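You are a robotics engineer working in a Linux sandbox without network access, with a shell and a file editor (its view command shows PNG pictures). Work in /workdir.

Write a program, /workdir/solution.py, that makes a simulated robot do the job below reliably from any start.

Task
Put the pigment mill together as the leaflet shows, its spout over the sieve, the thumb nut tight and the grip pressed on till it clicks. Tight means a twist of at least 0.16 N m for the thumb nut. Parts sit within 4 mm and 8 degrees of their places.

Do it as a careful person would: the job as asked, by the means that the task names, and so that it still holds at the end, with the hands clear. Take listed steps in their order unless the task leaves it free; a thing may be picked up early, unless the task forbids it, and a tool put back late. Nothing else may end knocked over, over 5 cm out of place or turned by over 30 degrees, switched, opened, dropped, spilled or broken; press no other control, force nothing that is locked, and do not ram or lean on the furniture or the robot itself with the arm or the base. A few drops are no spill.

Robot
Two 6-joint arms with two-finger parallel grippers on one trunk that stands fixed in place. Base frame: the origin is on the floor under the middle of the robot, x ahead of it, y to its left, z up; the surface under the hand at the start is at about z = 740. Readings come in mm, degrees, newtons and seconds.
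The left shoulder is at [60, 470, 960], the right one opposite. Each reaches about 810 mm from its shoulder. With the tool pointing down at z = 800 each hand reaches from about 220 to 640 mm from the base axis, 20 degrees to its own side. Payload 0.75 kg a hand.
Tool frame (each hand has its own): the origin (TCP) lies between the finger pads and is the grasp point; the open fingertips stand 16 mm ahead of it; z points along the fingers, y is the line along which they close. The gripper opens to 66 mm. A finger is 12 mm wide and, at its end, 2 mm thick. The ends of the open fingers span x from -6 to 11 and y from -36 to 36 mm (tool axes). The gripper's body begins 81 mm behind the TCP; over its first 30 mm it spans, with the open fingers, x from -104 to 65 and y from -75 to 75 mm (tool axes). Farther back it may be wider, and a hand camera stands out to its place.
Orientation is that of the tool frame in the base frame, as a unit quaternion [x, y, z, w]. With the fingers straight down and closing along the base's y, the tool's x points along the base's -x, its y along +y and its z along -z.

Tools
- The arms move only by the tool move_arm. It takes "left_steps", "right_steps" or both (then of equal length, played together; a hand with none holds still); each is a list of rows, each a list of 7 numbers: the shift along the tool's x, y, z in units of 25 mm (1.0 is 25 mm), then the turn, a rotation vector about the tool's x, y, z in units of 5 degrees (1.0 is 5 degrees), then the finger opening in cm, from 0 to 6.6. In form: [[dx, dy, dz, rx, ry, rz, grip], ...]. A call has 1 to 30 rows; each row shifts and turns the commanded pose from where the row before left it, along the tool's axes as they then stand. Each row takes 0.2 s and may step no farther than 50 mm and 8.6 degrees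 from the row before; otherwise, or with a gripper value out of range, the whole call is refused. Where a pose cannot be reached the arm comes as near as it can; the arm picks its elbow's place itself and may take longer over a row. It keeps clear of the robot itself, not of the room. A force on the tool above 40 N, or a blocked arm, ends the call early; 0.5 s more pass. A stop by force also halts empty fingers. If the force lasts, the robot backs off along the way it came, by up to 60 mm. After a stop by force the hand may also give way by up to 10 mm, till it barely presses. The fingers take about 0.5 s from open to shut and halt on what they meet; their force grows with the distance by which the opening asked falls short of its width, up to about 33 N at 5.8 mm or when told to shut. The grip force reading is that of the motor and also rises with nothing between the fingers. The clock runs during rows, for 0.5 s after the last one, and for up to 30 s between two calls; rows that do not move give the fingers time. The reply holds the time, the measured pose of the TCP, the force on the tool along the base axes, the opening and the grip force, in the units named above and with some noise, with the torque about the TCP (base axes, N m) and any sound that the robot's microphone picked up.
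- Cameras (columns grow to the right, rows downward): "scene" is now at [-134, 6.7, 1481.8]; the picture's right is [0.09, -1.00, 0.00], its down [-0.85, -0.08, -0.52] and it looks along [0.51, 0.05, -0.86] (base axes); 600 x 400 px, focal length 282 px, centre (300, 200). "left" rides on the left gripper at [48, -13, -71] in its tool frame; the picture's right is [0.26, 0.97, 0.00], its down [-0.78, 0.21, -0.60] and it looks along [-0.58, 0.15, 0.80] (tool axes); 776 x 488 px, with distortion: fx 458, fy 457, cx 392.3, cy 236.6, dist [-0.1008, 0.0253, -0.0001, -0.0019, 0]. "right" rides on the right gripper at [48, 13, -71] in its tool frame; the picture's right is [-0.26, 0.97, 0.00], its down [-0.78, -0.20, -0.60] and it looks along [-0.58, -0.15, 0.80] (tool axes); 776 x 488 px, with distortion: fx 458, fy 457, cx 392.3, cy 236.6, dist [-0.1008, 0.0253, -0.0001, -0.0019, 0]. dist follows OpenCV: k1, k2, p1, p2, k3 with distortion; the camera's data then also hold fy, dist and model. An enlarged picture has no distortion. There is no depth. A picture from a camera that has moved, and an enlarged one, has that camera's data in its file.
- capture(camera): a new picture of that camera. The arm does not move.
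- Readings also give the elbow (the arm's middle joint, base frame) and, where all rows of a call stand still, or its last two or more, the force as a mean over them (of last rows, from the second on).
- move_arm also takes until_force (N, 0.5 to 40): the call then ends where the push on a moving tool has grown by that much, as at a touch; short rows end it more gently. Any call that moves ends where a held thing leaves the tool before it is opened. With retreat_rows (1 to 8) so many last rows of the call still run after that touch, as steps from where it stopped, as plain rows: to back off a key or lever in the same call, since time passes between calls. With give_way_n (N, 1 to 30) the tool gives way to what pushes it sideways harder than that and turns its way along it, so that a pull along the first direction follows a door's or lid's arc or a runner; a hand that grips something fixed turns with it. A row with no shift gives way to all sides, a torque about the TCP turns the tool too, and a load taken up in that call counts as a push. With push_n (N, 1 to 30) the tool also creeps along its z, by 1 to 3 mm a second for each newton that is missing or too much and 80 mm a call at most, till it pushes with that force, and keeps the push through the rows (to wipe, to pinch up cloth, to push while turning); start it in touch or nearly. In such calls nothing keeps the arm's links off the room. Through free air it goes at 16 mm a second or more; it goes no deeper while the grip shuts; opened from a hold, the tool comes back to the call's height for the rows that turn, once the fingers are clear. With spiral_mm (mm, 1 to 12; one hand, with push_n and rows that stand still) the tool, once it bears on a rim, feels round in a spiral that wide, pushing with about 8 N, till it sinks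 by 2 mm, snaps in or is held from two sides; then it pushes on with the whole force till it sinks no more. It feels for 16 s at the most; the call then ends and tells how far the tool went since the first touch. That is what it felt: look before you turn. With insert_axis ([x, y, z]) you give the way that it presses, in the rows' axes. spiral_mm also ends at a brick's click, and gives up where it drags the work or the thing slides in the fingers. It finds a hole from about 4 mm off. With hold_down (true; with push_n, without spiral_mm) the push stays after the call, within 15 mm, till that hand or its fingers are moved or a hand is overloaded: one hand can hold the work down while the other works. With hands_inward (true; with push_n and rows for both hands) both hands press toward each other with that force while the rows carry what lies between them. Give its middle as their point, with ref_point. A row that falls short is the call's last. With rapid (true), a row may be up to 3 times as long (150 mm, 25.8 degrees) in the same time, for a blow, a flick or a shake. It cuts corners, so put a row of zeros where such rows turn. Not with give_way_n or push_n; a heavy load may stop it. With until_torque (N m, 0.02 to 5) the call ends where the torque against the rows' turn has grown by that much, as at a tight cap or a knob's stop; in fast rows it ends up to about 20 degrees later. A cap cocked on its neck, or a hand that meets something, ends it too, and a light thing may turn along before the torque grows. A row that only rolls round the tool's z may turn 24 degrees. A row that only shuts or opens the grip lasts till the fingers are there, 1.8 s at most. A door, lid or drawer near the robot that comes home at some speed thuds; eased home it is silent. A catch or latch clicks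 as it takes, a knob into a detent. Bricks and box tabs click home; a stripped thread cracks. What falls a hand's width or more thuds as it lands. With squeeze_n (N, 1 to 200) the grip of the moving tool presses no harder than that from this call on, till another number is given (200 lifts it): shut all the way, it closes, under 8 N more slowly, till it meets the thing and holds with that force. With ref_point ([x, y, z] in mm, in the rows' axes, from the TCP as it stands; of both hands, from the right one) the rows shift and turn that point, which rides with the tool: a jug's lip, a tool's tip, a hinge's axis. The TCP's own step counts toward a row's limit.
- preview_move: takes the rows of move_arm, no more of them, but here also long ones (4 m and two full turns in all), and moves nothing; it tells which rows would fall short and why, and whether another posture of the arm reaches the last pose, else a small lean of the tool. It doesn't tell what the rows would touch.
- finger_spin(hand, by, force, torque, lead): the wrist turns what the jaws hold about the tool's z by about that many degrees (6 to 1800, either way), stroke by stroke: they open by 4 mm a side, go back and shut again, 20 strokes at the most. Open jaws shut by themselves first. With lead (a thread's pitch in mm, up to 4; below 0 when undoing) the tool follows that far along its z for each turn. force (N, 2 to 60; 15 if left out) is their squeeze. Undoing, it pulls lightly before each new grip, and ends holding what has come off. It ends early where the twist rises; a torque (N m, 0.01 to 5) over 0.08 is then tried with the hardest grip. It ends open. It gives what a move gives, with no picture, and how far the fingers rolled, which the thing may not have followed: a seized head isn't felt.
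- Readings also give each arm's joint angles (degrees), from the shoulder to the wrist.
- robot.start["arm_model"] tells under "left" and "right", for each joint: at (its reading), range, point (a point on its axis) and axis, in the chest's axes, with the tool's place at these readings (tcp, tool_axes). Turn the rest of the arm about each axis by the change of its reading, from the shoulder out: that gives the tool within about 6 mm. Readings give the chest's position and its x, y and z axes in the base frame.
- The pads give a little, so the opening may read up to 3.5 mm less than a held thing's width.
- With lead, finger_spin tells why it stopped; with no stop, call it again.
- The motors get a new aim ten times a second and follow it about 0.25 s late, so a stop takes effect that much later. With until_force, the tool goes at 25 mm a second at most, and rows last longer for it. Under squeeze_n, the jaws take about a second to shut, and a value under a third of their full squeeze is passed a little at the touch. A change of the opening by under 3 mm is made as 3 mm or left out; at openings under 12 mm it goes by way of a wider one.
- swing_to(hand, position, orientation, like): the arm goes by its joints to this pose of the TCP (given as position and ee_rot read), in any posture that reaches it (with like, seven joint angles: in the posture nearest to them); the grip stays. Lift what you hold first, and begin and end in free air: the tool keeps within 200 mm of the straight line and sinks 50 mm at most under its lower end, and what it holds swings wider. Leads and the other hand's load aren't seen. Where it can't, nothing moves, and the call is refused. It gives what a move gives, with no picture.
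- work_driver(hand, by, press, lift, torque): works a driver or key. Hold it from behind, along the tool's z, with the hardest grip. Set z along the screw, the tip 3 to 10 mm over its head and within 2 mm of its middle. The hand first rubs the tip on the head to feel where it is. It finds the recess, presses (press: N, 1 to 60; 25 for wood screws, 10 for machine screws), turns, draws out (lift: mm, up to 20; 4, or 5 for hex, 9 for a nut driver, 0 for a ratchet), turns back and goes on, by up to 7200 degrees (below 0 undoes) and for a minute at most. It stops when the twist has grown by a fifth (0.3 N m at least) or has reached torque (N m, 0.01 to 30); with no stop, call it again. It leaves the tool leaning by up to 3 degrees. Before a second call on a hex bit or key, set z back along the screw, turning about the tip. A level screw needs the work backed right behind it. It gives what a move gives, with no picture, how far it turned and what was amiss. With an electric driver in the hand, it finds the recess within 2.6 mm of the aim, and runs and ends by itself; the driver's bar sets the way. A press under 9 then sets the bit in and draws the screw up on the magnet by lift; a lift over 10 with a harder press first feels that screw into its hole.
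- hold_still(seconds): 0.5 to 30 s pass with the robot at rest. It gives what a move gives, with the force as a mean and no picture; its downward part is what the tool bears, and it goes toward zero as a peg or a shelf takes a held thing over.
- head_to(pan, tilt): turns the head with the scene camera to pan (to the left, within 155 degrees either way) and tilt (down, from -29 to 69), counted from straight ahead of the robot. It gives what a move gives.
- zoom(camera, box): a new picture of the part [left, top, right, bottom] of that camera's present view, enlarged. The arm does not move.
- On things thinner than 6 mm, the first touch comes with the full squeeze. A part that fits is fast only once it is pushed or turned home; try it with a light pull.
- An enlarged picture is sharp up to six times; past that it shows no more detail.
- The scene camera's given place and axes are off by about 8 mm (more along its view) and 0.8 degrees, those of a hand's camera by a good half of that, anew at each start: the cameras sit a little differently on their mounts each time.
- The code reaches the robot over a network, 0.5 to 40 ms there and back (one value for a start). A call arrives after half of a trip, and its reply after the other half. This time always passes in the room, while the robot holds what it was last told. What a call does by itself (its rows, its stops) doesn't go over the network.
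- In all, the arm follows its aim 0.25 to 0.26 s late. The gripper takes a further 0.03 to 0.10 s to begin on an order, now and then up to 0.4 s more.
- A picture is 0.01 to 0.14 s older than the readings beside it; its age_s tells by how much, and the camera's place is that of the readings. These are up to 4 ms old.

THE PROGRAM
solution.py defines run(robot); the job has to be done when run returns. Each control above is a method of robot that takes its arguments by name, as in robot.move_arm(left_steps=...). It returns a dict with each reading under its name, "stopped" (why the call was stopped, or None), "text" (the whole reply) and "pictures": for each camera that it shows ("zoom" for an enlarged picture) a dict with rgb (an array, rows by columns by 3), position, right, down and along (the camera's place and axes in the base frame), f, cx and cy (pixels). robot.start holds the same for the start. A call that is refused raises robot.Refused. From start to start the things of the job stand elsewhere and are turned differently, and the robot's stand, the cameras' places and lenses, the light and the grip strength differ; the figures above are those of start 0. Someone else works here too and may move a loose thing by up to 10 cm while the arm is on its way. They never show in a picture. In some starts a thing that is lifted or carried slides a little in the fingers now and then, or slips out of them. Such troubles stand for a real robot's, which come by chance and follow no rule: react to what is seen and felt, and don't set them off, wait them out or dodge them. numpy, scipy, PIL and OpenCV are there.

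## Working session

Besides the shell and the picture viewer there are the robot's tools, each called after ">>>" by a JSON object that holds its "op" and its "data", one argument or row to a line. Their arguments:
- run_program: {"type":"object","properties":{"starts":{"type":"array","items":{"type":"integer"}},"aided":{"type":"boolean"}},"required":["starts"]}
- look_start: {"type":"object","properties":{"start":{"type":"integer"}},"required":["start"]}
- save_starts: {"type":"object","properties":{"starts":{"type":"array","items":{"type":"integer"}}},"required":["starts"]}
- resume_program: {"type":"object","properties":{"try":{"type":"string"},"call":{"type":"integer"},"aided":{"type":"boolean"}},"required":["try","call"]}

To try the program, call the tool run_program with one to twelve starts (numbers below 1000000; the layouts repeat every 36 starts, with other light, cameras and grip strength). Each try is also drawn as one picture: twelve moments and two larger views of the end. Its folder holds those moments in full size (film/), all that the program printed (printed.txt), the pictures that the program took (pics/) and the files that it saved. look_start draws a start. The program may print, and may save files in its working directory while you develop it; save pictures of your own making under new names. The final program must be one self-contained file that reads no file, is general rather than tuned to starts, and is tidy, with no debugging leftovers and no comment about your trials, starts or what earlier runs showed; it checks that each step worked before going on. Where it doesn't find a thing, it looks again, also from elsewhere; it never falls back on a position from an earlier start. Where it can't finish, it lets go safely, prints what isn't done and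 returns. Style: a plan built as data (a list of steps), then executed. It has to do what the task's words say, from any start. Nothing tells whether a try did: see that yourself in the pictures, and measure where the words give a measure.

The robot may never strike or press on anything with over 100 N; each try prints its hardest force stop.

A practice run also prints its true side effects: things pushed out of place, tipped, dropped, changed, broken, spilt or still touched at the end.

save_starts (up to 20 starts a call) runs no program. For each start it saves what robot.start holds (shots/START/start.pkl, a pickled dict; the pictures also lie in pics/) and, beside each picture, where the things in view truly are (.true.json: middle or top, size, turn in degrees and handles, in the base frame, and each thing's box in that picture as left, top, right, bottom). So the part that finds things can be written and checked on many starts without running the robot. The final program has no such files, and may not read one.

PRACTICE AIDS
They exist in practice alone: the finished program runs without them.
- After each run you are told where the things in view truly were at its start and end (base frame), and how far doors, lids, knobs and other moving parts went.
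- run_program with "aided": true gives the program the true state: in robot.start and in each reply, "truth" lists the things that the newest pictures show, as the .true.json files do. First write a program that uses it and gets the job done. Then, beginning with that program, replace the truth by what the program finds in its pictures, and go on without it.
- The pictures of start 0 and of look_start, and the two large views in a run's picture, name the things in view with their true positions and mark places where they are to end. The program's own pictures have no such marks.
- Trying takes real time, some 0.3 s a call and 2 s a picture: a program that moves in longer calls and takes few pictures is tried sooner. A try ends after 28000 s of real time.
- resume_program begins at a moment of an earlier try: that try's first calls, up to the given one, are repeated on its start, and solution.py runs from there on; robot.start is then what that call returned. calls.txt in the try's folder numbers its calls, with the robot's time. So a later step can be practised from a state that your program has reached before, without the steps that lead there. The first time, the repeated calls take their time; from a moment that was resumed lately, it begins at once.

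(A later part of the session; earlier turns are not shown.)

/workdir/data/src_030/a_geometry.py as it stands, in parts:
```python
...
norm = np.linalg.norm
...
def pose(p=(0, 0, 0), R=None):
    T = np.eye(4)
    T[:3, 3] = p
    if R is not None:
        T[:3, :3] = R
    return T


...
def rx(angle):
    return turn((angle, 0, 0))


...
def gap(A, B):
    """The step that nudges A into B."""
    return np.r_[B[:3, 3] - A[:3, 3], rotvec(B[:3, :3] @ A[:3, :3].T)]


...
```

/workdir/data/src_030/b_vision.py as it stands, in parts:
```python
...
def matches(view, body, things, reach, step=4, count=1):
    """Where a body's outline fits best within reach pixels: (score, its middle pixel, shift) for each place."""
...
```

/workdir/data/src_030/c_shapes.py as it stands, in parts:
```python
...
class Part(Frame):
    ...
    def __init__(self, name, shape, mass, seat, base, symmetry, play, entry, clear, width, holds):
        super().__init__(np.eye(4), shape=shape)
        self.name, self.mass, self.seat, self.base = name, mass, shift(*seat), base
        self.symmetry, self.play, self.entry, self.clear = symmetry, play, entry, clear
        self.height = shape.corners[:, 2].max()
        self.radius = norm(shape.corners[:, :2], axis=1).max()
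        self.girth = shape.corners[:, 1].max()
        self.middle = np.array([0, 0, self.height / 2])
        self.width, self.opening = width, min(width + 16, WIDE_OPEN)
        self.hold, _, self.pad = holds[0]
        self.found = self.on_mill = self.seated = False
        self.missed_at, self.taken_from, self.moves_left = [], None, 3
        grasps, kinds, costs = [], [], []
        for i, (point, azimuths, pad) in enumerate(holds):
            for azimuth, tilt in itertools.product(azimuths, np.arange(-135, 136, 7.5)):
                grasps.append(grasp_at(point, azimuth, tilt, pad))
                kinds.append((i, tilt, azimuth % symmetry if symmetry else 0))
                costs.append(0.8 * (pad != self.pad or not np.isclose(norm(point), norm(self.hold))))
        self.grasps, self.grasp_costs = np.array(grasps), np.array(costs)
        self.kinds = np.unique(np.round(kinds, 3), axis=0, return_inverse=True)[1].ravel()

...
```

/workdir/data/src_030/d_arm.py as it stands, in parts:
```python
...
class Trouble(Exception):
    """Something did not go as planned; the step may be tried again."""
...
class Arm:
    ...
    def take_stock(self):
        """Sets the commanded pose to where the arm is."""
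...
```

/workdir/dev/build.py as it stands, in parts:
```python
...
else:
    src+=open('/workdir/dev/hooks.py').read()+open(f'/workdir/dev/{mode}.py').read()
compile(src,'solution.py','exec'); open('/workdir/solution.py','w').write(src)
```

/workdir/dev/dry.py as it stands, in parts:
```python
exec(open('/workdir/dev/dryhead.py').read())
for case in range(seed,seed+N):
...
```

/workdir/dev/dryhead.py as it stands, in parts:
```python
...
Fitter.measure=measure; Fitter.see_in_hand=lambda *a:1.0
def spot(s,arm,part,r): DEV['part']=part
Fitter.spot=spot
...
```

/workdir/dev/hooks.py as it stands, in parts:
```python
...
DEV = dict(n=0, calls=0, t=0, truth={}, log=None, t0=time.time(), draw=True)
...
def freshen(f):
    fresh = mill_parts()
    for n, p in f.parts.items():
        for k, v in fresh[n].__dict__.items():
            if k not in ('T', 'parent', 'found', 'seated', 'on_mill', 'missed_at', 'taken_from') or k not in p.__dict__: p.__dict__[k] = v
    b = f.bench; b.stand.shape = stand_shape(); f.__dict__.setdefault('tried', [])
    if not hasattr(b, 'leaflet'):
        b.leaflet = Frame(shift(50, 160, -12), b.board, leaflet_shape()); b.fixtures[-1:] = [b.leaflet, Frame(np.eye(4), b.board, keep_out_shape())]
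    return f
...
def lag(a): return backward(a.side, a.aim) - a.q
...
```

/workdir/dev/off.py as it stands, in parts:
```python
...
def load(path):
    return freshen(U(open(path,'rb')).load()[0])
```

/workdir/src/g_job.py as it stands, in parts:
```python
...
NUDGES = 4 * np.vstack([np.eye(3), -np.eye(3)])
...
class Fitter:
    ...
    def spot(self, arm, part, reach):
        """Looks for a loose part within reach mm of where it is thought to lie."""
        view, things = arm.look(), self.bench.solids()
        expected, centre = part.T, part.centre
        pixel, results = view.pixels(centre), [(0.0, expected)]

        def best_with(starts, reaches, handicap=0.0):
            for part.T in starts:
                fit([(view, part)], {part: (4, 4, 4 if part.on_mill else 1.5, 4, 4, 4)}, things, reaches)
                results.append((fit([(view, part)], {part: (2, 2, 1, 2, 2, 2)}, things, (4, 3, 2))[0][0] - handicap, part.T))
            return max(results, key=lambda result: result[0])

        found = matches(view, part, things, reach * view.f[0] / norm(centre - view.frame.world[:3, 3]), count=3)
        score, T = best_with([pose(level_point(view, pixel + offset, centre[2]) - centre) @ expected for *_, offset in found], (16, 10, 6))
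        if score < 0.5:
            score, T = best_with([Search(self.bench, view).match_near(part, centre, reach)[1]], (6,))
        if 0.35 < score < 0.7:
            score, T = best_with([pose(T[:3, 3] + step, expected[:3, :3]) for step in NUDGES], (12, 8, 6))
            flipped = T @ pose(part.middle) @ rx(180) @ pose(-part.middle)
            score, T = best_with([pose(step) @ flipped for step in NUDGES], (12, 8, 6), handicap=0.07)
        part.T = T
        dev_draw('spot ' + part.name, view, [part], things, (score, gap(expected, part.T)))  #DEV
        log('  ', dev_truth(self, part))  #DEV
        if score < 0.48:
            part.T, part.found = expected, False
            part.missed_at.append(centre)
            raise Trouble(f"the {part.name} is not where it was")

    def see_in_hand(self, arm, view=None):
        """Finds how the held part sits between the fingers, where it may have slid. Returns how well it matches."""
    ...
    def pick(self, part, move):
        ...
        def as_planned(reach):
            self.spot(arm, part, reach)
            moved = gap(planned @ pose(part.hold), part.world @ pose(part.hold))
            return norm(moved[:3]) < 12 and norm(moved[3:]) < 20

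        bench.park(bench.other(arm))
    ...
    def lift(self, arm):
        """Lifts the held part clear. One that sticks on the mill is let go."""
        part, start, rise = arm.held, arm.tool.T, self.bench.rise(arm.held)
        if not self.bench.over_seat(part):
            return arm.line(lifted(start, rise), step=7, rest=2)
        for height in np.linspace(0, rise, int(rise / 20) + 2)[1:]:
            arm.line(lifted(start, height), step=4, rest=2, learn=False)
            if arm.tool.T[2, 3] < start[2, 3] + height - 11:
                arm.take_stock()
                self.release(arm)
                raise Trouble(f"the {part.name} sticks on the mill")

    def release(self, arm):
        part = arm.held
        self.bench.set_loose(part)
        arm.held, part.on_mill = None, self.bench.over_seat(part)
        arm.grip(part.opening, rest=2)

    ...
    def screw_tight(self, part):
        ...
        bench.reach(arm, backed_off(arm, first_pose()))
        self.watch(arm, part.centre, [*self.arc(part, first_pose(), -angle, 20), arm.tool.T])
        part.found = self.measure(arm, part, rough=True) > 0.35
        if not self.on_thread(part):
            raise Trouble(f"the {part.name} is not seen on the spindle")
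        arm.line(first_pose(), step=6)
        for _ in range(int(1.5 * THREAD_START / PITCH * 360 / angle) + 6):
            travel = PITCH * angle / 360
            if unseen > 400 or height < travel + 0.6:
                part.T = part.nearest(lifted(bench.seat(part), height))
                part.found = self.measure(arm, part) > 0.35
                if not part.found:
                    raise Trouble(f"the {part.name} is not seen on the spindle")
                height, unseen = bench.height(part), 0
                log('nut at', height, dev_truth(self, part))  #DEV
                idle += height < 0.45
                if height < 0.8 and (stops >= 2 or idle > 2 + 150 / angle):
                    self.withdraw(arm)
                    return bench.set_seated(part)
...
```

```bash
cd /workdir && cat > /tmp/l.py <<'EOF'
import pickle,numpy as np,sys,glob
np.set_printoptions(precision=1,suppress=True,linewidth=220)
for d in sorted(glob.glob('runs/030_start*')):
    L=pickle.load(open(d+'/lag.pkl','rb'))
    S=[(i,l) for i,l in enumerate(L) if l[5] is None and not l[6] and abs(l[4][5])>40]
    if not S: print(d,'none'); continue
    print(d,len(S),'q',S[0][1][1],'mv',S[0][1][4])
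    for i,l in S[::max(len(S)//4,1)]: print('    ',i,'lag',l[2],'way',l[3])
EOF
python3 /tmp/l.py
```

```text
runs/030_start109 32 q [ 32.6  47.5  50.2  34.6  52.  -55.3] mv [ -17.    -0.3    0.9   74.8   -0.9 -117. ]
     195 lag [-0.4  0.  -2.   0.3  0.8  0.1] way [-1.  1. -1.  1.  1. -1.]
     212 lag [-0.3  0.2 -2.2  0.4  0.5  0.4] way [-1.  1. -1.  1.  1. -1.]
     229 lag [-0.3  1.  -3.8  0.3  1.1  0.3] way [-1.  1. -1.  1.  1. -1.]
     247 lag [-0.6  1.5 -4.4  0.3  1.8  0.4] way [-1.  1. -1.  1.  1. -1.]
runs/030_start111 11 q [ 39.5  36.9  59.4 -11.6  89.5 -46.3] mv [   5.4   14.9  -25.2  -12.8   28.2 -202.8]
     153 lag [ 0.2 -1.9 -0.3 -0.3  0.1 -0.4] way [ 1. -1.  1. -1. -1. -1.]
     158 lag [ 0.2 -2.2  0.  -0.2 -0.3 -0.5] way [ 1. -1.  1. -1. -1. -1.]
     163 lag [ 0.2 -2.1  0.3 -0.2 -0.6 -0.6] way [ 1. -1.  1. -1. -1. -1.]
     168 lag [ 0.2 -2.2  0.3 -0.2 -0.5 -0.6] way [ 1. -1.  1. -1. -1. -1.]
     173 lag [ 0.3 -2.2  0.4 -0.3 -0.4 -0.5] way [ 1. -1.  1. -1. -1. -1.]
     178 lag [ 0.4 -1.8 -0.4 -0.3  0.4 -0.7] way [ 1. -1.  1. -1. -1. -1.]
runs/030_start113 24 q [ 26.2  46.5  50.5  38.6  63.7 -70.2] mv [ -20.6    0.3   -0.6   76.5    0.8 -138.2]
     213 lag [-0.3 -0.3 -1.7  0.3  0.8  0.4] way [-1.  1. -1.  1.  1. -1.]
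     226 lag [-0.3 -0.9 -0.6  0.8 -0.1 -0.2] way [-1.  1. -1.  1.  1. -1.]
     239 lag [-0.3 -0.9 -0.7  0.9  0.2 -0.3] way [-1.  1. -1.  1.  1. -1.]
     252 lag [-0.4 -1.  -0.7  0.8  0.4  0. ] way [-1.  1. -1.  1.  1. -1.]
runs/030_start116 11 q [34.1 41.2 51.2  6.3 94.3 45.8] mv [ -3.2  12.2 -21.3   7.7  22.  205.7]
     173 lag [-0.2 -2.4  0.2  0.1 -0.5  0.9] way [-1. -1.  1.  1. -1.  1.]
     178 lag [-0.1 -2.2  0.2  0.1 -0.4  0.7] way [-1. -1.  1.  1. -1.  1.]
     183 lag [-0.2 -2.2  0.6  0.2 -0.8  0.4] way [-1. -1.  1.  1. -1.  1.]
     188 lag [-0.2 -2.3  0.4  0.2 -0.5  0.6] way [-1. -1.  1.  1. -1.  1.]
     193 lag [-0.3 -2.7  1.4  0.2 -1.6  0.6] way [-1. -1.  1.  1. -1.  1.]
     199 lag [-0.4 -2.   0.3  0.3 -0.6  0.6] way [-1. -1.  1.  1. -1.  1.]
runs/030_start117 11 q [ 38.6  38.2  57.  -10.3  92.9 -44.4] mv [   5.5   14.9  -25.3  -13.1   28.2 -202.5]
     174 lag [ 0.1 -2.1  0.  -0.2 -0.6 -0.6] way [ 1. -1.  1. -1. -1. -1.]
     179 lag [ 0.1 -2.1  0.4 -0.2 -1.  -0.4] way [ 1. -1.  1. -1. -1. -1.]
     184 lag [ 0.1 -2.2  0.4 -0.2 -0.7 -0.3] way [ 1. -1.  1. -1. -1. -1.]
     189 lag [ 0.3 -1.9  0.  -0.2 -0.7 -0.2] way [ 1. -1.  1. -1. -1. -1.]
     194 lag [ 0.3 -2.   0.1 -0.3 -0.5 -0.3] way [ 1. -1.  1. -1. -1. -1.]
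     199 lag [ 0.3 -1.5 -0.7 -0.5  0.4 -0.2] way [ 1. -1.  1. -1. -1. -1.]
runs/030_start119 21 q [ 60.8  48.2  47.8 -43.3  72.7  79.3] mv [ 23.4   0.5  -0.8 -80.5   0.9 155.5]
     166 lag [ 0.1 -0.4 -1.8 -0.6  0.6  0. ] way [ 1.  1. -1. -1.  1.  1.]
     177 lag [ 0.2 -0.4 -1.8 -0.7  0.7 -0. ] way [ 1.  1. -1. -1.  1.  1.]
     188 lag [ 0.1 -0.7 -0.8 -0.6 -0.1  0.1] way [ 1.  1. -1. -1.  1.  1.]
     199 lag [ 0.1 -0.7 -0.5 -0.9 -0.2  0.3] way [ 1.  1. -1. -1.  1.  1.]
     212 lag [-0.1 -0.  -0.7  0.2 -0.3  0.2] way [ 1.  1. -1. -1.  1.  1.]
runs/030_start122 14 q [ 28.9  47.7  46.8  39.   90.4 -95. ] mv [ -25.3   -0.3    0.1   74.6   -0.5 -192.2]
     163 lag [ 0.1 -0.2 -1.8  0.4  0.6 -0.1] way [-0.2  1.  -1.  -1.   1.  -1. ]
     170 lag [ 0.1 -0.4 -0.9  0.1 -0.1  0. ] way [-0.1  1.  -1.  -1.   1.  -1. ]
     177 lag [ 0.1 -0.6 -1.3  0.5  0.3  0.4] way [-0.1  1.  -1.  -1.   1.  -1. ]
     184 lag [ 0.1 -0.8 -1.4  0.3  0.3  0.4] way [-0.1  1.  -1.  -1.   1.  -1. ]
     191 lag [ 0.1 -0.7 -1.7  0.3  0.7  0.5] way [-0.1  1.  -1.  -1.   1.  -1. ]
runs/030_start125 26 q [ 53.8  47.5  50.3 -38.2  60.9  70.8] mv [ 21.2  -0.3   0.8 -83.4  -0.5 138.1]
     147 lag [ 0.3 -0.4 -1.7 -0.6  0.4 -0.1] way [ 1.  1. -1. -1.  1.  1.]
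     160 lag [ 0.4 -0.3 -1.6 -0.7  0.5  0.1] way [ 1.  1. -1. -1.  1.  1.]
     173 lag [ 0.4 -0.3 -1.2 -0.8  0.4  0.3] way [ 1.  1. -1. -1.  1.  1.]
     186 lag [ 0.4 -0.7 -0.3 -0.8 -0.3  0.6] way [ 1.  1. -1. -1.  1.  1.]
     201 lag [ 0.4  0.1 -1.5 -0.7  0.8  0.5] way [ 1.  1. -1. -1.  1.  1.]
runs/030_start126 22 q [ 31.5  48.4  46.6  39.5  69.6 -72.2] mv [ -21.9    0.    -0.    78.3    0.2 -145.1]
     155 lag [-0.5 -0.2 -1.7  0.5  1.  -0.3] way [-1.  1. -1.  1.  1. -1.]
     166 lag [-0.3 -0.8 -0.8  0.5  0.3 -0.1] way [-1.  1. -1.  1.  1. -1.]
     177 lag [-0.4 -1.4  0.3  0.7 -0.3 -0.5] way [-1.  1. -1.  1.  1. -1.]
     188 lag [-0.5 -1.7  0.8  0.9 -0.4 -0.8] way [-1.  1. -1.  1.  1. -1.]
     200 lag [-0.4 -1.9  1.   0.8 -0.5 -0.6] way [-1.  1. -1.  1.  1. -1.]
runs/030_start127 24 q [ 32.8  46.3  51.2  36.7  64.8 -72.8] mv [ -20.6   -0.6    0.9   76.3   -0.7 -137.7]
     140 lag [-0.3 -0.4 -1.9  0.5  1.   0.2] way [-1.  1. -1.  1.  1. -1.]
     153 lag [-0.2 -0.3 -2.1  0.5  0.7  0.2] way [-1.  1. -1.  1.  1. -1.]
     166 lag [-0.3 -0.1 -2.7  0.4  1.2  0.7] way [-1.  1. -1.  1.  1. -1.]
     179 lag [-0.4  0.3 -3.5 -0.1  1.7  1. ] way [-1.  1. -1.  1.  1. -1.]
```

```bash
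cd /workdir && cat > /tmp/p5.py <<'EOF'
import sys
sys.path.insert(0,'dev'); from ed import Ed
with Ed('src/g_job.py') as e:
    e.rep('''            if unseen > 400 or height < travel + 0.6:
''','''            if unseen > 400 or height < travel + 0.6:
                arm.take_stock()
''')
EOF
python3 /tmp/p5.py; sed -n '/CHECKPOINT 9 /,/CHECKPOINT 10/p' runs/030_start113/log.txt | grep -v "settle\|measure\|lower" | cut -c1-200 | head -50
```

```text
[391 540s 793] CHECKPOINT 9 391
[403 553s 806] slid [ 0.18  0.2  -0.    0.   -0.   -0.18]
[403 553s 807] route crank 17.45 [(6.41, 'right'), (7.05, 'left')] [[640.0, -218.0, 762.0], [427.0, -57.0, 752.0], [574.0, 92.0, 883.0]]
[403 553s 807]  grasp right z [ 0.12  0.51 -0.85] -> [-0.25  0.43 -0.87] q [ 15.23  62.51  45.92  30.65  61.48 -86.8 ] [ 37.92  52.68  67.51  32.71  62.23 -98.74] skew 7.0
[405 559s 812] #134 spot crank 0.74 [ 0.32 -0.87  0.78 -0.87  0.23 -0.86]
[405 559s 812]    true [293.  65.  28.] yaw 0 tilt 0 | mine [294.71  64.46  28.57] yaw -0.1 tilt 0.2
[407 561s 815] #135 spot crank 0.72 [-0.18  0.22  0.55  0.05  0.05 -0.06]
[407 561s 815]    true [293.  65.  28.] yaw 0 tilt 0 | mine [294.51  64.32  29.13] yaw -0.1 tilt 0.2
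[410 566s 824] width 38.1
[412 568s 829] #136 hand crank 0.73 [ 0.34  0.87  1.43 -5.79  0.03  0.55]
[419 580s 838] CHECKPOINT trouble419 419
[427 580s 854] find crank 0.78 [ 593.98 -175.42  774.3 ] 16.0 
[427 580s 854] route crank 10.44 [(2.88, 'right'), (3.56, 'left')] [[599.0, -175.0, 757.0], [427.0, -57.0, 752.0], [574.0, 92.0, 883.0]]
[427 580s 854]  grasp right z [ 0.28  0.04 -0.96] -> [-0.  0. -1.] q [ 31.56  56.68  54.56 -10.17  55.7  -58.15] [  48.71   54.74   57.76   -1.95   69.44 -100.41] skew 0.0
[429 596s 865] #138 spot crank 0.7 [ 0.36 -0.37  1.47 -1.01  0.32 -0.57]
[429 596s 865]    true [250.  18.  23.] yaw 4 tilt 16 | mine [251.4   18.09  23.82] yaw 3.9 tilt 16.1
[431 598s 868] #139 spot crank 0.68 [-0.15  0.49 -0.32  0.31 -0.35 -0.04]
[431 598s 868]    true [250.  18.  23.] yaw 4 tilt 16 | mine [251.    17.84  23.55] yaw 3.9 tilt 16.4
[433 602s 872] width 37.5
[435 604s 876] #140 hand crank 0.68 [-0.11  0.1  -1.37 -0.31 -0.33  0.05]
[437 609s 882] #141 hand crank 0.71 [ 0.21 -0.04 -0.27  0.09  0.51 -0.02]
[442 618s 891] route crank 4.13 [(4.13, 'left')] [[427.0, -55.0, 752.0], [574.0, 92.0, 883.0]]
[442 618s 891]  grasp left z [ 0.61 -0.35 -0.71] -> [ 0.01 -0.71 -0.71] q [ 62.24  52.7   75.67 -64.68  24.24 -93.3 ] [24.14 50.38 52.31 46.   63.26 98.56] skew 0.0
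[447 633s 901] #142 spot crank 0.72 [-3.02  0.35 -0.23 -1.42 -0.86  0.55]
[447 633s 901]    true [ 138. -162.   18.] yaw 60 tilt 0 | mine [ 137.88 -165.14   17.45] yaw 60.4 tilt 1.7
[449 635s 904] #143 spot crank 0.64 [-0.35 -0.24 -0.45 -2.38  1.69 -0.06]
[449 635s 904]    true [ 138. -162.   18.] yaw 60 tilt 0 | mine [ 137.37 -164.96   17.05] yaw 60.4 tilt 3.9
[452 640s 910] width 37.8
[454 642s 915] #144 hand crank 0.68 [ 0.83 -0.23 -0.14  1.02 -0.48  1.69]
[457 661s 935] watch 3.87 hidden 0.25 sight [ 0.89  0.39 -0.24] dist 210.0
[461 667s 944] #145 hand crank 0.64 [-0.13  0.05  0.3   0.25  0.18  0.16]
[461 667s 945]  align [-0.67  0.76 -1.67 -1.39 -0.07  0.7 ] surprise [ 0.62 -1.89 -0.38  0.85 -0.54 -0.62] true [-16.   2. 197.] yaw 1 tilt 1 | mine [-15.16   1.1  197.21] yaw 0.5 tilt 1.5
[466 671s 950]  align [ 0.21 -1.15  2.64 -0.43 -0.9  -0.33] surprise [-0.16 -0.14 -0.06  0.05  0.38  0.07] true [-18.   1. 192.] yaw 2 tilt 0 | mine [-17.36   0.14 192.65] yaw 1.4 tilt 1.1
[470 673s 955] #152 hand crank 0.6 [-0.07  0.    0.12  0.25  0.19  0.27]
[470 673s 956]  align [ 1.55 -0.57  2.57 -0.12 -0.14 -0.94] surprise [ 0.31 -0.08  0.01  0.05 -0.47 -0.07] true [-17.  -1. 161.] yaw 2 tilt 0 | mine [-16.81  -1.35 161.46] yaw 1.3 tilt 0.3
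[476 679s 966] #156 hand crank 0.57 [ 0.12  1.1   1.09 -1.67  5.97 -3.3 ]
[476 679s 967] height 0.236035107319708 (np.float64(2.3991658177917765), np.float64(5.72616793363644))
[476 679s 967] square 2.5350899947360634
[480 683s 980] square 0.395598895426494
[485 688s 990] SEATED crank [-0.61  0.49  0.07  0.23 -0.27 -1.96] true [-17.   0. 149.] yaw -1 tilt 0 | mine [-16.84  -0.14 149.24] yaw -2.0 tilt 0.4
[487 694s 995] width 37.5
[487 694s 995] square -1.794541735469927
[491 695s 1003] square -0.41271184981266773
[496 699s 1010] SEATED crank [ 0.73  0.48  0.03  0.16 -0.25  0.24] true [-17.   1. 149.] yaw 1 tilt 0 | mine [-16.85   0.59 149.18] yaw 0.2 tilt 0.3
[496 699s 1010] CHECKPOINT 10 496
```

View /workdir/runs/030_start113/film.png

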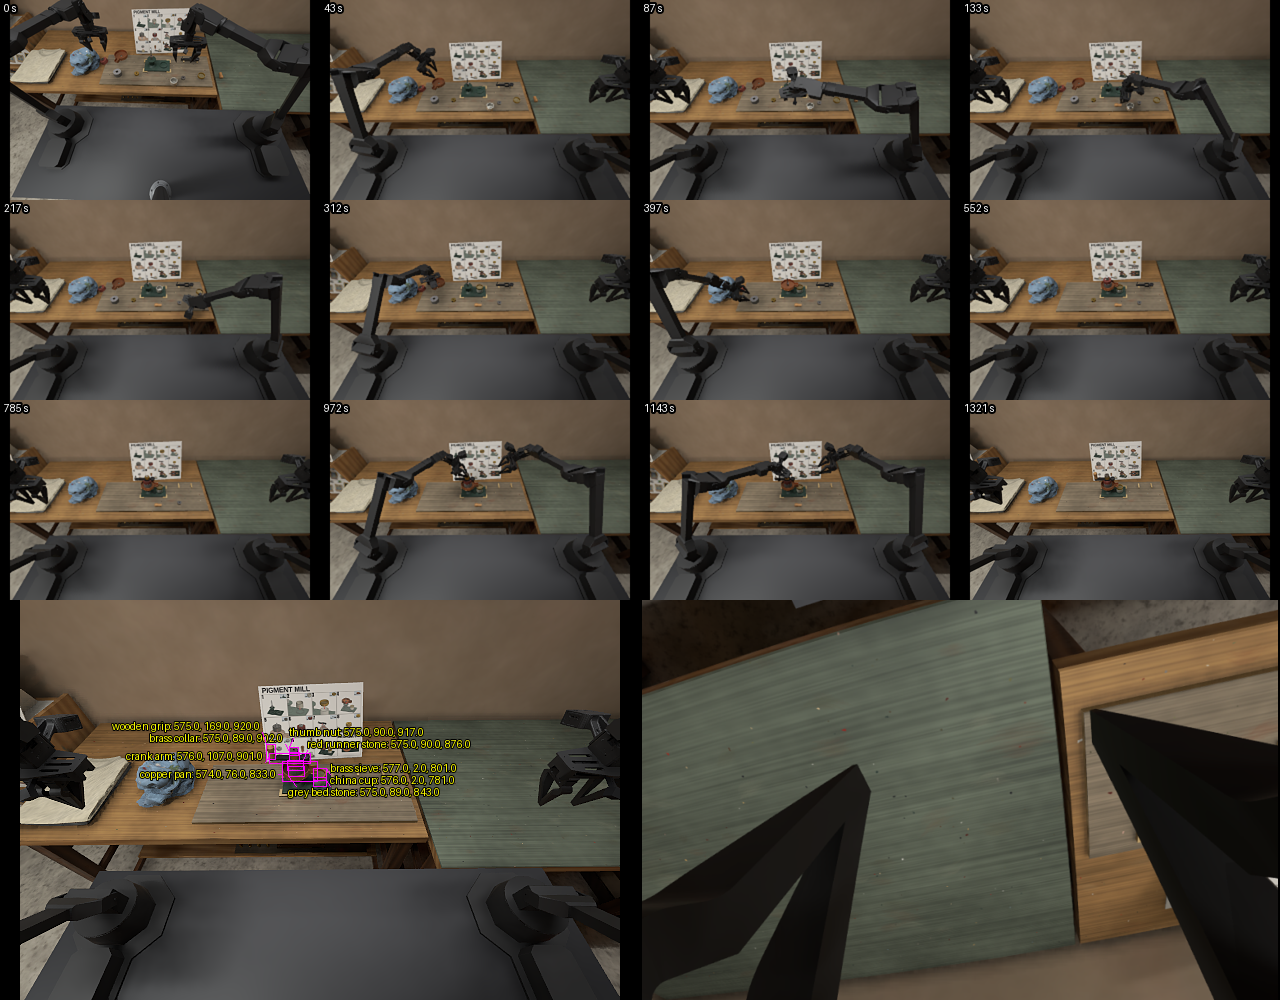

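```bash
cd /workdir && f=$(grep -l shove runs/030*/log.txt); echo $f; grep -B16 -A22 "shove" $f | grep -v "settle\|measure\|lower" | cut -c1-200
```

```text
runs/030_start117/log.txt
[373 429s 654] #115 spot crank 0.62 [  1.85  -0.46  14.21  -0.83 179.66   1.51]
[373 429s 654]    true [293.  65.  28.] yaw 0 tilt 0 | mine [294.48  66.47   6.16] yaw -0.2 tilt 179.6
[373 429s 654] OTHERWISE
[373 429s 657] route grip 5.3 [(0.05, 'right'), (1.24, 'left')] [[429.0, -102.0, 763.0], [376.0, -97.0, 766.0], [480.0, 270.0, 895.0]]
[373 429s 657]  grasp right z [ 0.02 -0.07 -1.  ] -> [ 0.  0. -1.] q [ 44.57  47.44  72.34  -2.44  63.56 -64.07] [50.57 41.12 84.42  1.63 56.39 81.61] skew 0.0
[376 440s 666] #116 spot grip 0.9 [ 0.75 -1.04 -0.05 -0.46 -0.19 -0.2 ]
[376 440s 666]    true [316. -41.  13.] yaw 120 tilt 86 | mine [317.75 -41.53  12.88] yaw 111.3 tilt 85.4
[378 441s 668] #117 spot grip 0.87 [ 0.05 -0.07  0.42 -0.24 -0.09  0.06]
[378 441s 668]    true [316. -41.  13.] yaw 120 tilt 86 | mine [317.81 -41.46  13.41] yaw 111.3 tilt 85.2
[381 445s 671] width 20.2
[383 448s 675] #118 hand grip 0.81 [-0.36  0.13 -1.3  -0.    0.08 -0.22]
[386 455s 685] #119 hand grip 0.82 [ 0.02 -0.02  0.1  -0.    0.13  0.06]
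[407 468s 707] confirm crank 0.57 [-15.38   2.69  11.93  -0.1    1.26   0.73]
[407 468s 709] shove right [ 558.54 -173.36  774.19] [ 0.26  0.22 -0.94] [-22.    38.11   0.  ]
[429 491s 749] confirm crank 0.33 [-5.17 -1.16  5.64 -4.66 -4.8  -6.29]
[429 491s 754] find crank 0.72 [533.31 -90.9  776.09] 7.0 
[429 491s 754] route crank 4.56 [(0.49, 'right'), (0.06, 'left')] [[533.0, -89.0, 758.0], [348.0, 2.0, 752.0], [480.0, 191.0, 883.0]]
[429 491s 754]  grasp right z [ 0.04  0.38 -0.92] -> [-0.13  0.22 -0.97] q [ 32.1   54.19  60.8   23.59  54.35 119.75] [ 52.58  49.23  70.17  18.42  57.62 104.75] skew 0.0
[431 501s 763] #122 spot crank 0.63 [ 2.1  -0.37  2.92  3.61 -1.4  -0.64]
[431 501s 763]    true [265.  56.  26.] yaw -8 tilt 7 | mine [267.95  56.73  30.05] yaw -8.8 tilt 11.2
[433 503s 767] #123 spot crank 0.62 [-0.42 -0.85 -0.24 -3.87  0.76 -0.36]
[433 503s 767]    true [265.  56.  26.] yaw -8 tilt 7 | mine [267.43  56.67  28.9 ] yaw -9.1 tilt 7.3
[436 508s 773] width 37.4
[438 511s 781] #124 hand crank 0.6 [ 0.5  -0.35 -0.86  1.97 -1.28  0.09]
[440 516s 789] #125 hand crank 0.62 [-0.07 -0.02  0.14  0.22  0.01 -0.01]
[444 524s 798] route crank 0.06 [(0.06, 'left')] [[349.0, 3.0, 752.0], [480.0, 191.0, 883.0]]
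[444 524s 798]  grasp left z [ 0.07 -0.11 -0.99] -> [-0.   -0.13 -0.99] q [59.56 47.84 71.4  -1.86 52.84  0.47] [ 32.56  29.91  77.42   4.64  68.44 -58.82] skew 0.0
[448 536s 809] #126 spot crank 0.64 [-2.15  1.75  0.91 -1.31  0.34 -0.29]
[448 536s 809]    true [ 171. -140.   18.] yaw 30 tilt 0 | mine [ 170.99 -141.48   18.59] yaw 29.5 tilt 1.4
[450 538s 812] #127 spot crank 0.63 [-0.01  0.1   0.12  0.07 -0.1   0.14]
[450 538s 812]    true [ 171. -140.   18.] yaw 30 tilt 0 | mine [ 170.93 -141.55   18.71] yaw 29.7 tilt 1.3
```

```bash
cd /workdir && grep -B6 -A8 "OTHERWISE" runs/030_start119/log.txt | grep -v "settle\|measure\|lower" | cut -c1-200; grep -h " spot " runs/030*/log.txt runs/028*/log.txt | python3 -c "
import sys,re,collections,numpy as np
D=collections.defaultdict(list)
for l in sys.stdin:
    m=re.search(r'spot (.*?) ([\d.]+) \[',l); D[m[1]].append(float(m[2]))
for k,v in D.items(): print(k,len(v),np.sort(v)[:8],np.median(v))
"; cat > /tmp/p6.py <<'EOF'
import sys
sys.path.insert(0,'dev'); from ed import Ed
with Ed('src/g_job.py') as e:
    e.rep('''            flipped = T @ pose(part.middle) @ rx(180) @ pose(-part.middle)
            score, T = best_with([pose(step) @ flipped for step in NUDGES], (12, 8, 6), handicap=0.07)
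''','''            if part.fallen and part.symmetry < 360:
                flipped = T @ pose(part.middle) @ rx(180) @ pose(-part.middle)
                score, T = best_with([pose(step) @ flipped for step in NUDGES], (12, 8, 6), handicap=0.07)
''')
    e.rep('''                    self.release(arm)
                    part.found = False
''','''                    self.release(arm)
                    part.found, part.fallen = False, True
''')
with Ed('src/c_shapes.py') as e:
    e.rep('self.found = self.on_mill = self.seated = False','self.found = self.fallen = self.on_mill = self.seated = False')
with Ed('dev/hooks.py') as e:
    e.rep("'seated', 'on_mill', 'missed_at'","'seated', 'on_mill', 'fallen', 'missed_at'")
EOF
python3 /tmp/p6.py
```

```text
[100 139s 202] CHECKPOINT 4 100
[110 146s 215] route cup 0.19 [(0.19, 'right')] [[558.0, -427.0, 751.0], [478.0, -94.0, 764.0]]
[110 146s 215]  grasp right z [ 0.09 -0.09 -0.99] -> [-0.    0.13 -0.99] q [   8.06   39.62   87.06  -10.56   49.37 -121.57] [ 40.45  49.59  65.01   3.69  61.36 127.8 ] skew 0.0
[112 155s 223] #22 spot cup 0.54 [ 0.86 18.54 26.11 96.07 -0.15 -0.16]
[112 155s 223]    true [369.   3.  17.] yaw -61 tilt 0 | mine [420.15  79.88  23.8 ] yaw 89.8 tilt 96.2
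[112 155s 223] OTHERWISE
[112 155s 225] route cup 1.38 [(1.38, 'right')] [[559.0, -408.0, 778.0], [478.0, -94.0, 764.0]]
[112 155s 225]  grasp right z [ 0.    0.78 -0.63] -> [-0.    0.71 -0.71] q [ -12.68   52.81   76.07   48.94   75.41 -127.44] [29.6  45.09 87.73 62.01 43.42 71.61] skew 0.0
[114 162s 231] #23 spot cup 0.27 [-22.65  56.44 -11.63 -76.17   4.     5.92]
[114 162s 231]    true [369.   3.  17.] yaw -61 tilt 0 | mine [352.64  59.39  29.67] yaw 91.9 tilt 21.0
[114 162s 231] TROUBLE place (<<run_path>.Fitter object at 0x7f5cc5dbe270>, 'cup') the cup is not where it was 
[118 169s 236] CHECKPOINT trouble118 118
[126 169s 243] find cup 0.9 [ 480.35 -374.84  768.63] 0.0 
[126 169s 245] route cup 0.19 [(0.19, 'right')] [[480.0, -375.0, 752.0], [478.0, -94.0, 764.0]]
grip 72 [0.64 0.65 0.66 0.67 0.68 0.69 0.69 0.7 ] 0.86
cup 44 [0.15 0.27 0.47 0.54 0.77 0.78 0.79 0.8 ] 0.88
sieve 42 [0.17 0.19 0.78 0.78 0.79 0.79 0.8  0.81] 0.87
pan 53 [0.25 0.81 0.82 0.82 0.82 0.83 0.83 0.83] 0.88
bed stone 47 [0.31 0.64 0.67 0.76 0.77 0.78 0.79 0.79] 0.83
runner stone 44 [0.73 0.74 0.77 0.77 0.78 0.78 0.79 0.79] 0.82
crank 69 [0.54 0.57 0.62 0.62 0.62 0.63 0.63 0.63] 0.69
collar 44 [0.83 0.84 0.85 0.85 0.86 0.86 0.86 0.88] 0.9
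thumb nut 59 [0.36 0.51 0.59 0.6  0.61 0.62 0.64 0.66] 0.79
```

```bash
cd /workdir && cat > /tmp/p7.py <<'EOF'
import sys
sys.path.insert(0,'dev'); from ed import Ed
with Ed('src/g_job.py') as e:
    e.rep('''            self.spot(arm, part, reach)
            moved = gap(planned @ pose(part.hold), part.world @ pose(part.hold))
            return norm(moved[:3]) < 12 and norm(moved[3:]) < 20
''','''            score = self.spot(arm, part, reach)
            moved = gap(planned @ pose(part.hold), part.world @ pose(part.hold))
            same = norm(moved[:3]) < 12 and norm(moved[3:]) < 20
            if not same and score < 0.62:
                raise Trouble(f"it is not clear how the {part.name} lies")
            return same
''')
    e.rep('''            raise Trouble(f"the {part.name} is not where it was")
''','''            raise Trouble(f"the {part.name} is not where it was")
        return score
''')
    e.rep('of where it is thought to lie."""','of where it is thought to lie. Returns how well it matches."""')
with Ed('dev/dryhead.py') as e:
    e.rep("def spot(s,arm,part,r): DEV['part']=part","def spot(s,arm,part,r): DEV['part']=part; return 1.0")
EOF
python3 /tmp/p7.py; timeout 400 python3 dev/dry.py 910 2 odd; python3 dev/build.py e1; cp -r src data/src_031; rm -rf runs/028_*/pics
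```

```text
910 (474, 150) 59s routes 12 shoves 0 OK
911 (524, 50) 49s routes 13 shoves 0 OK
```

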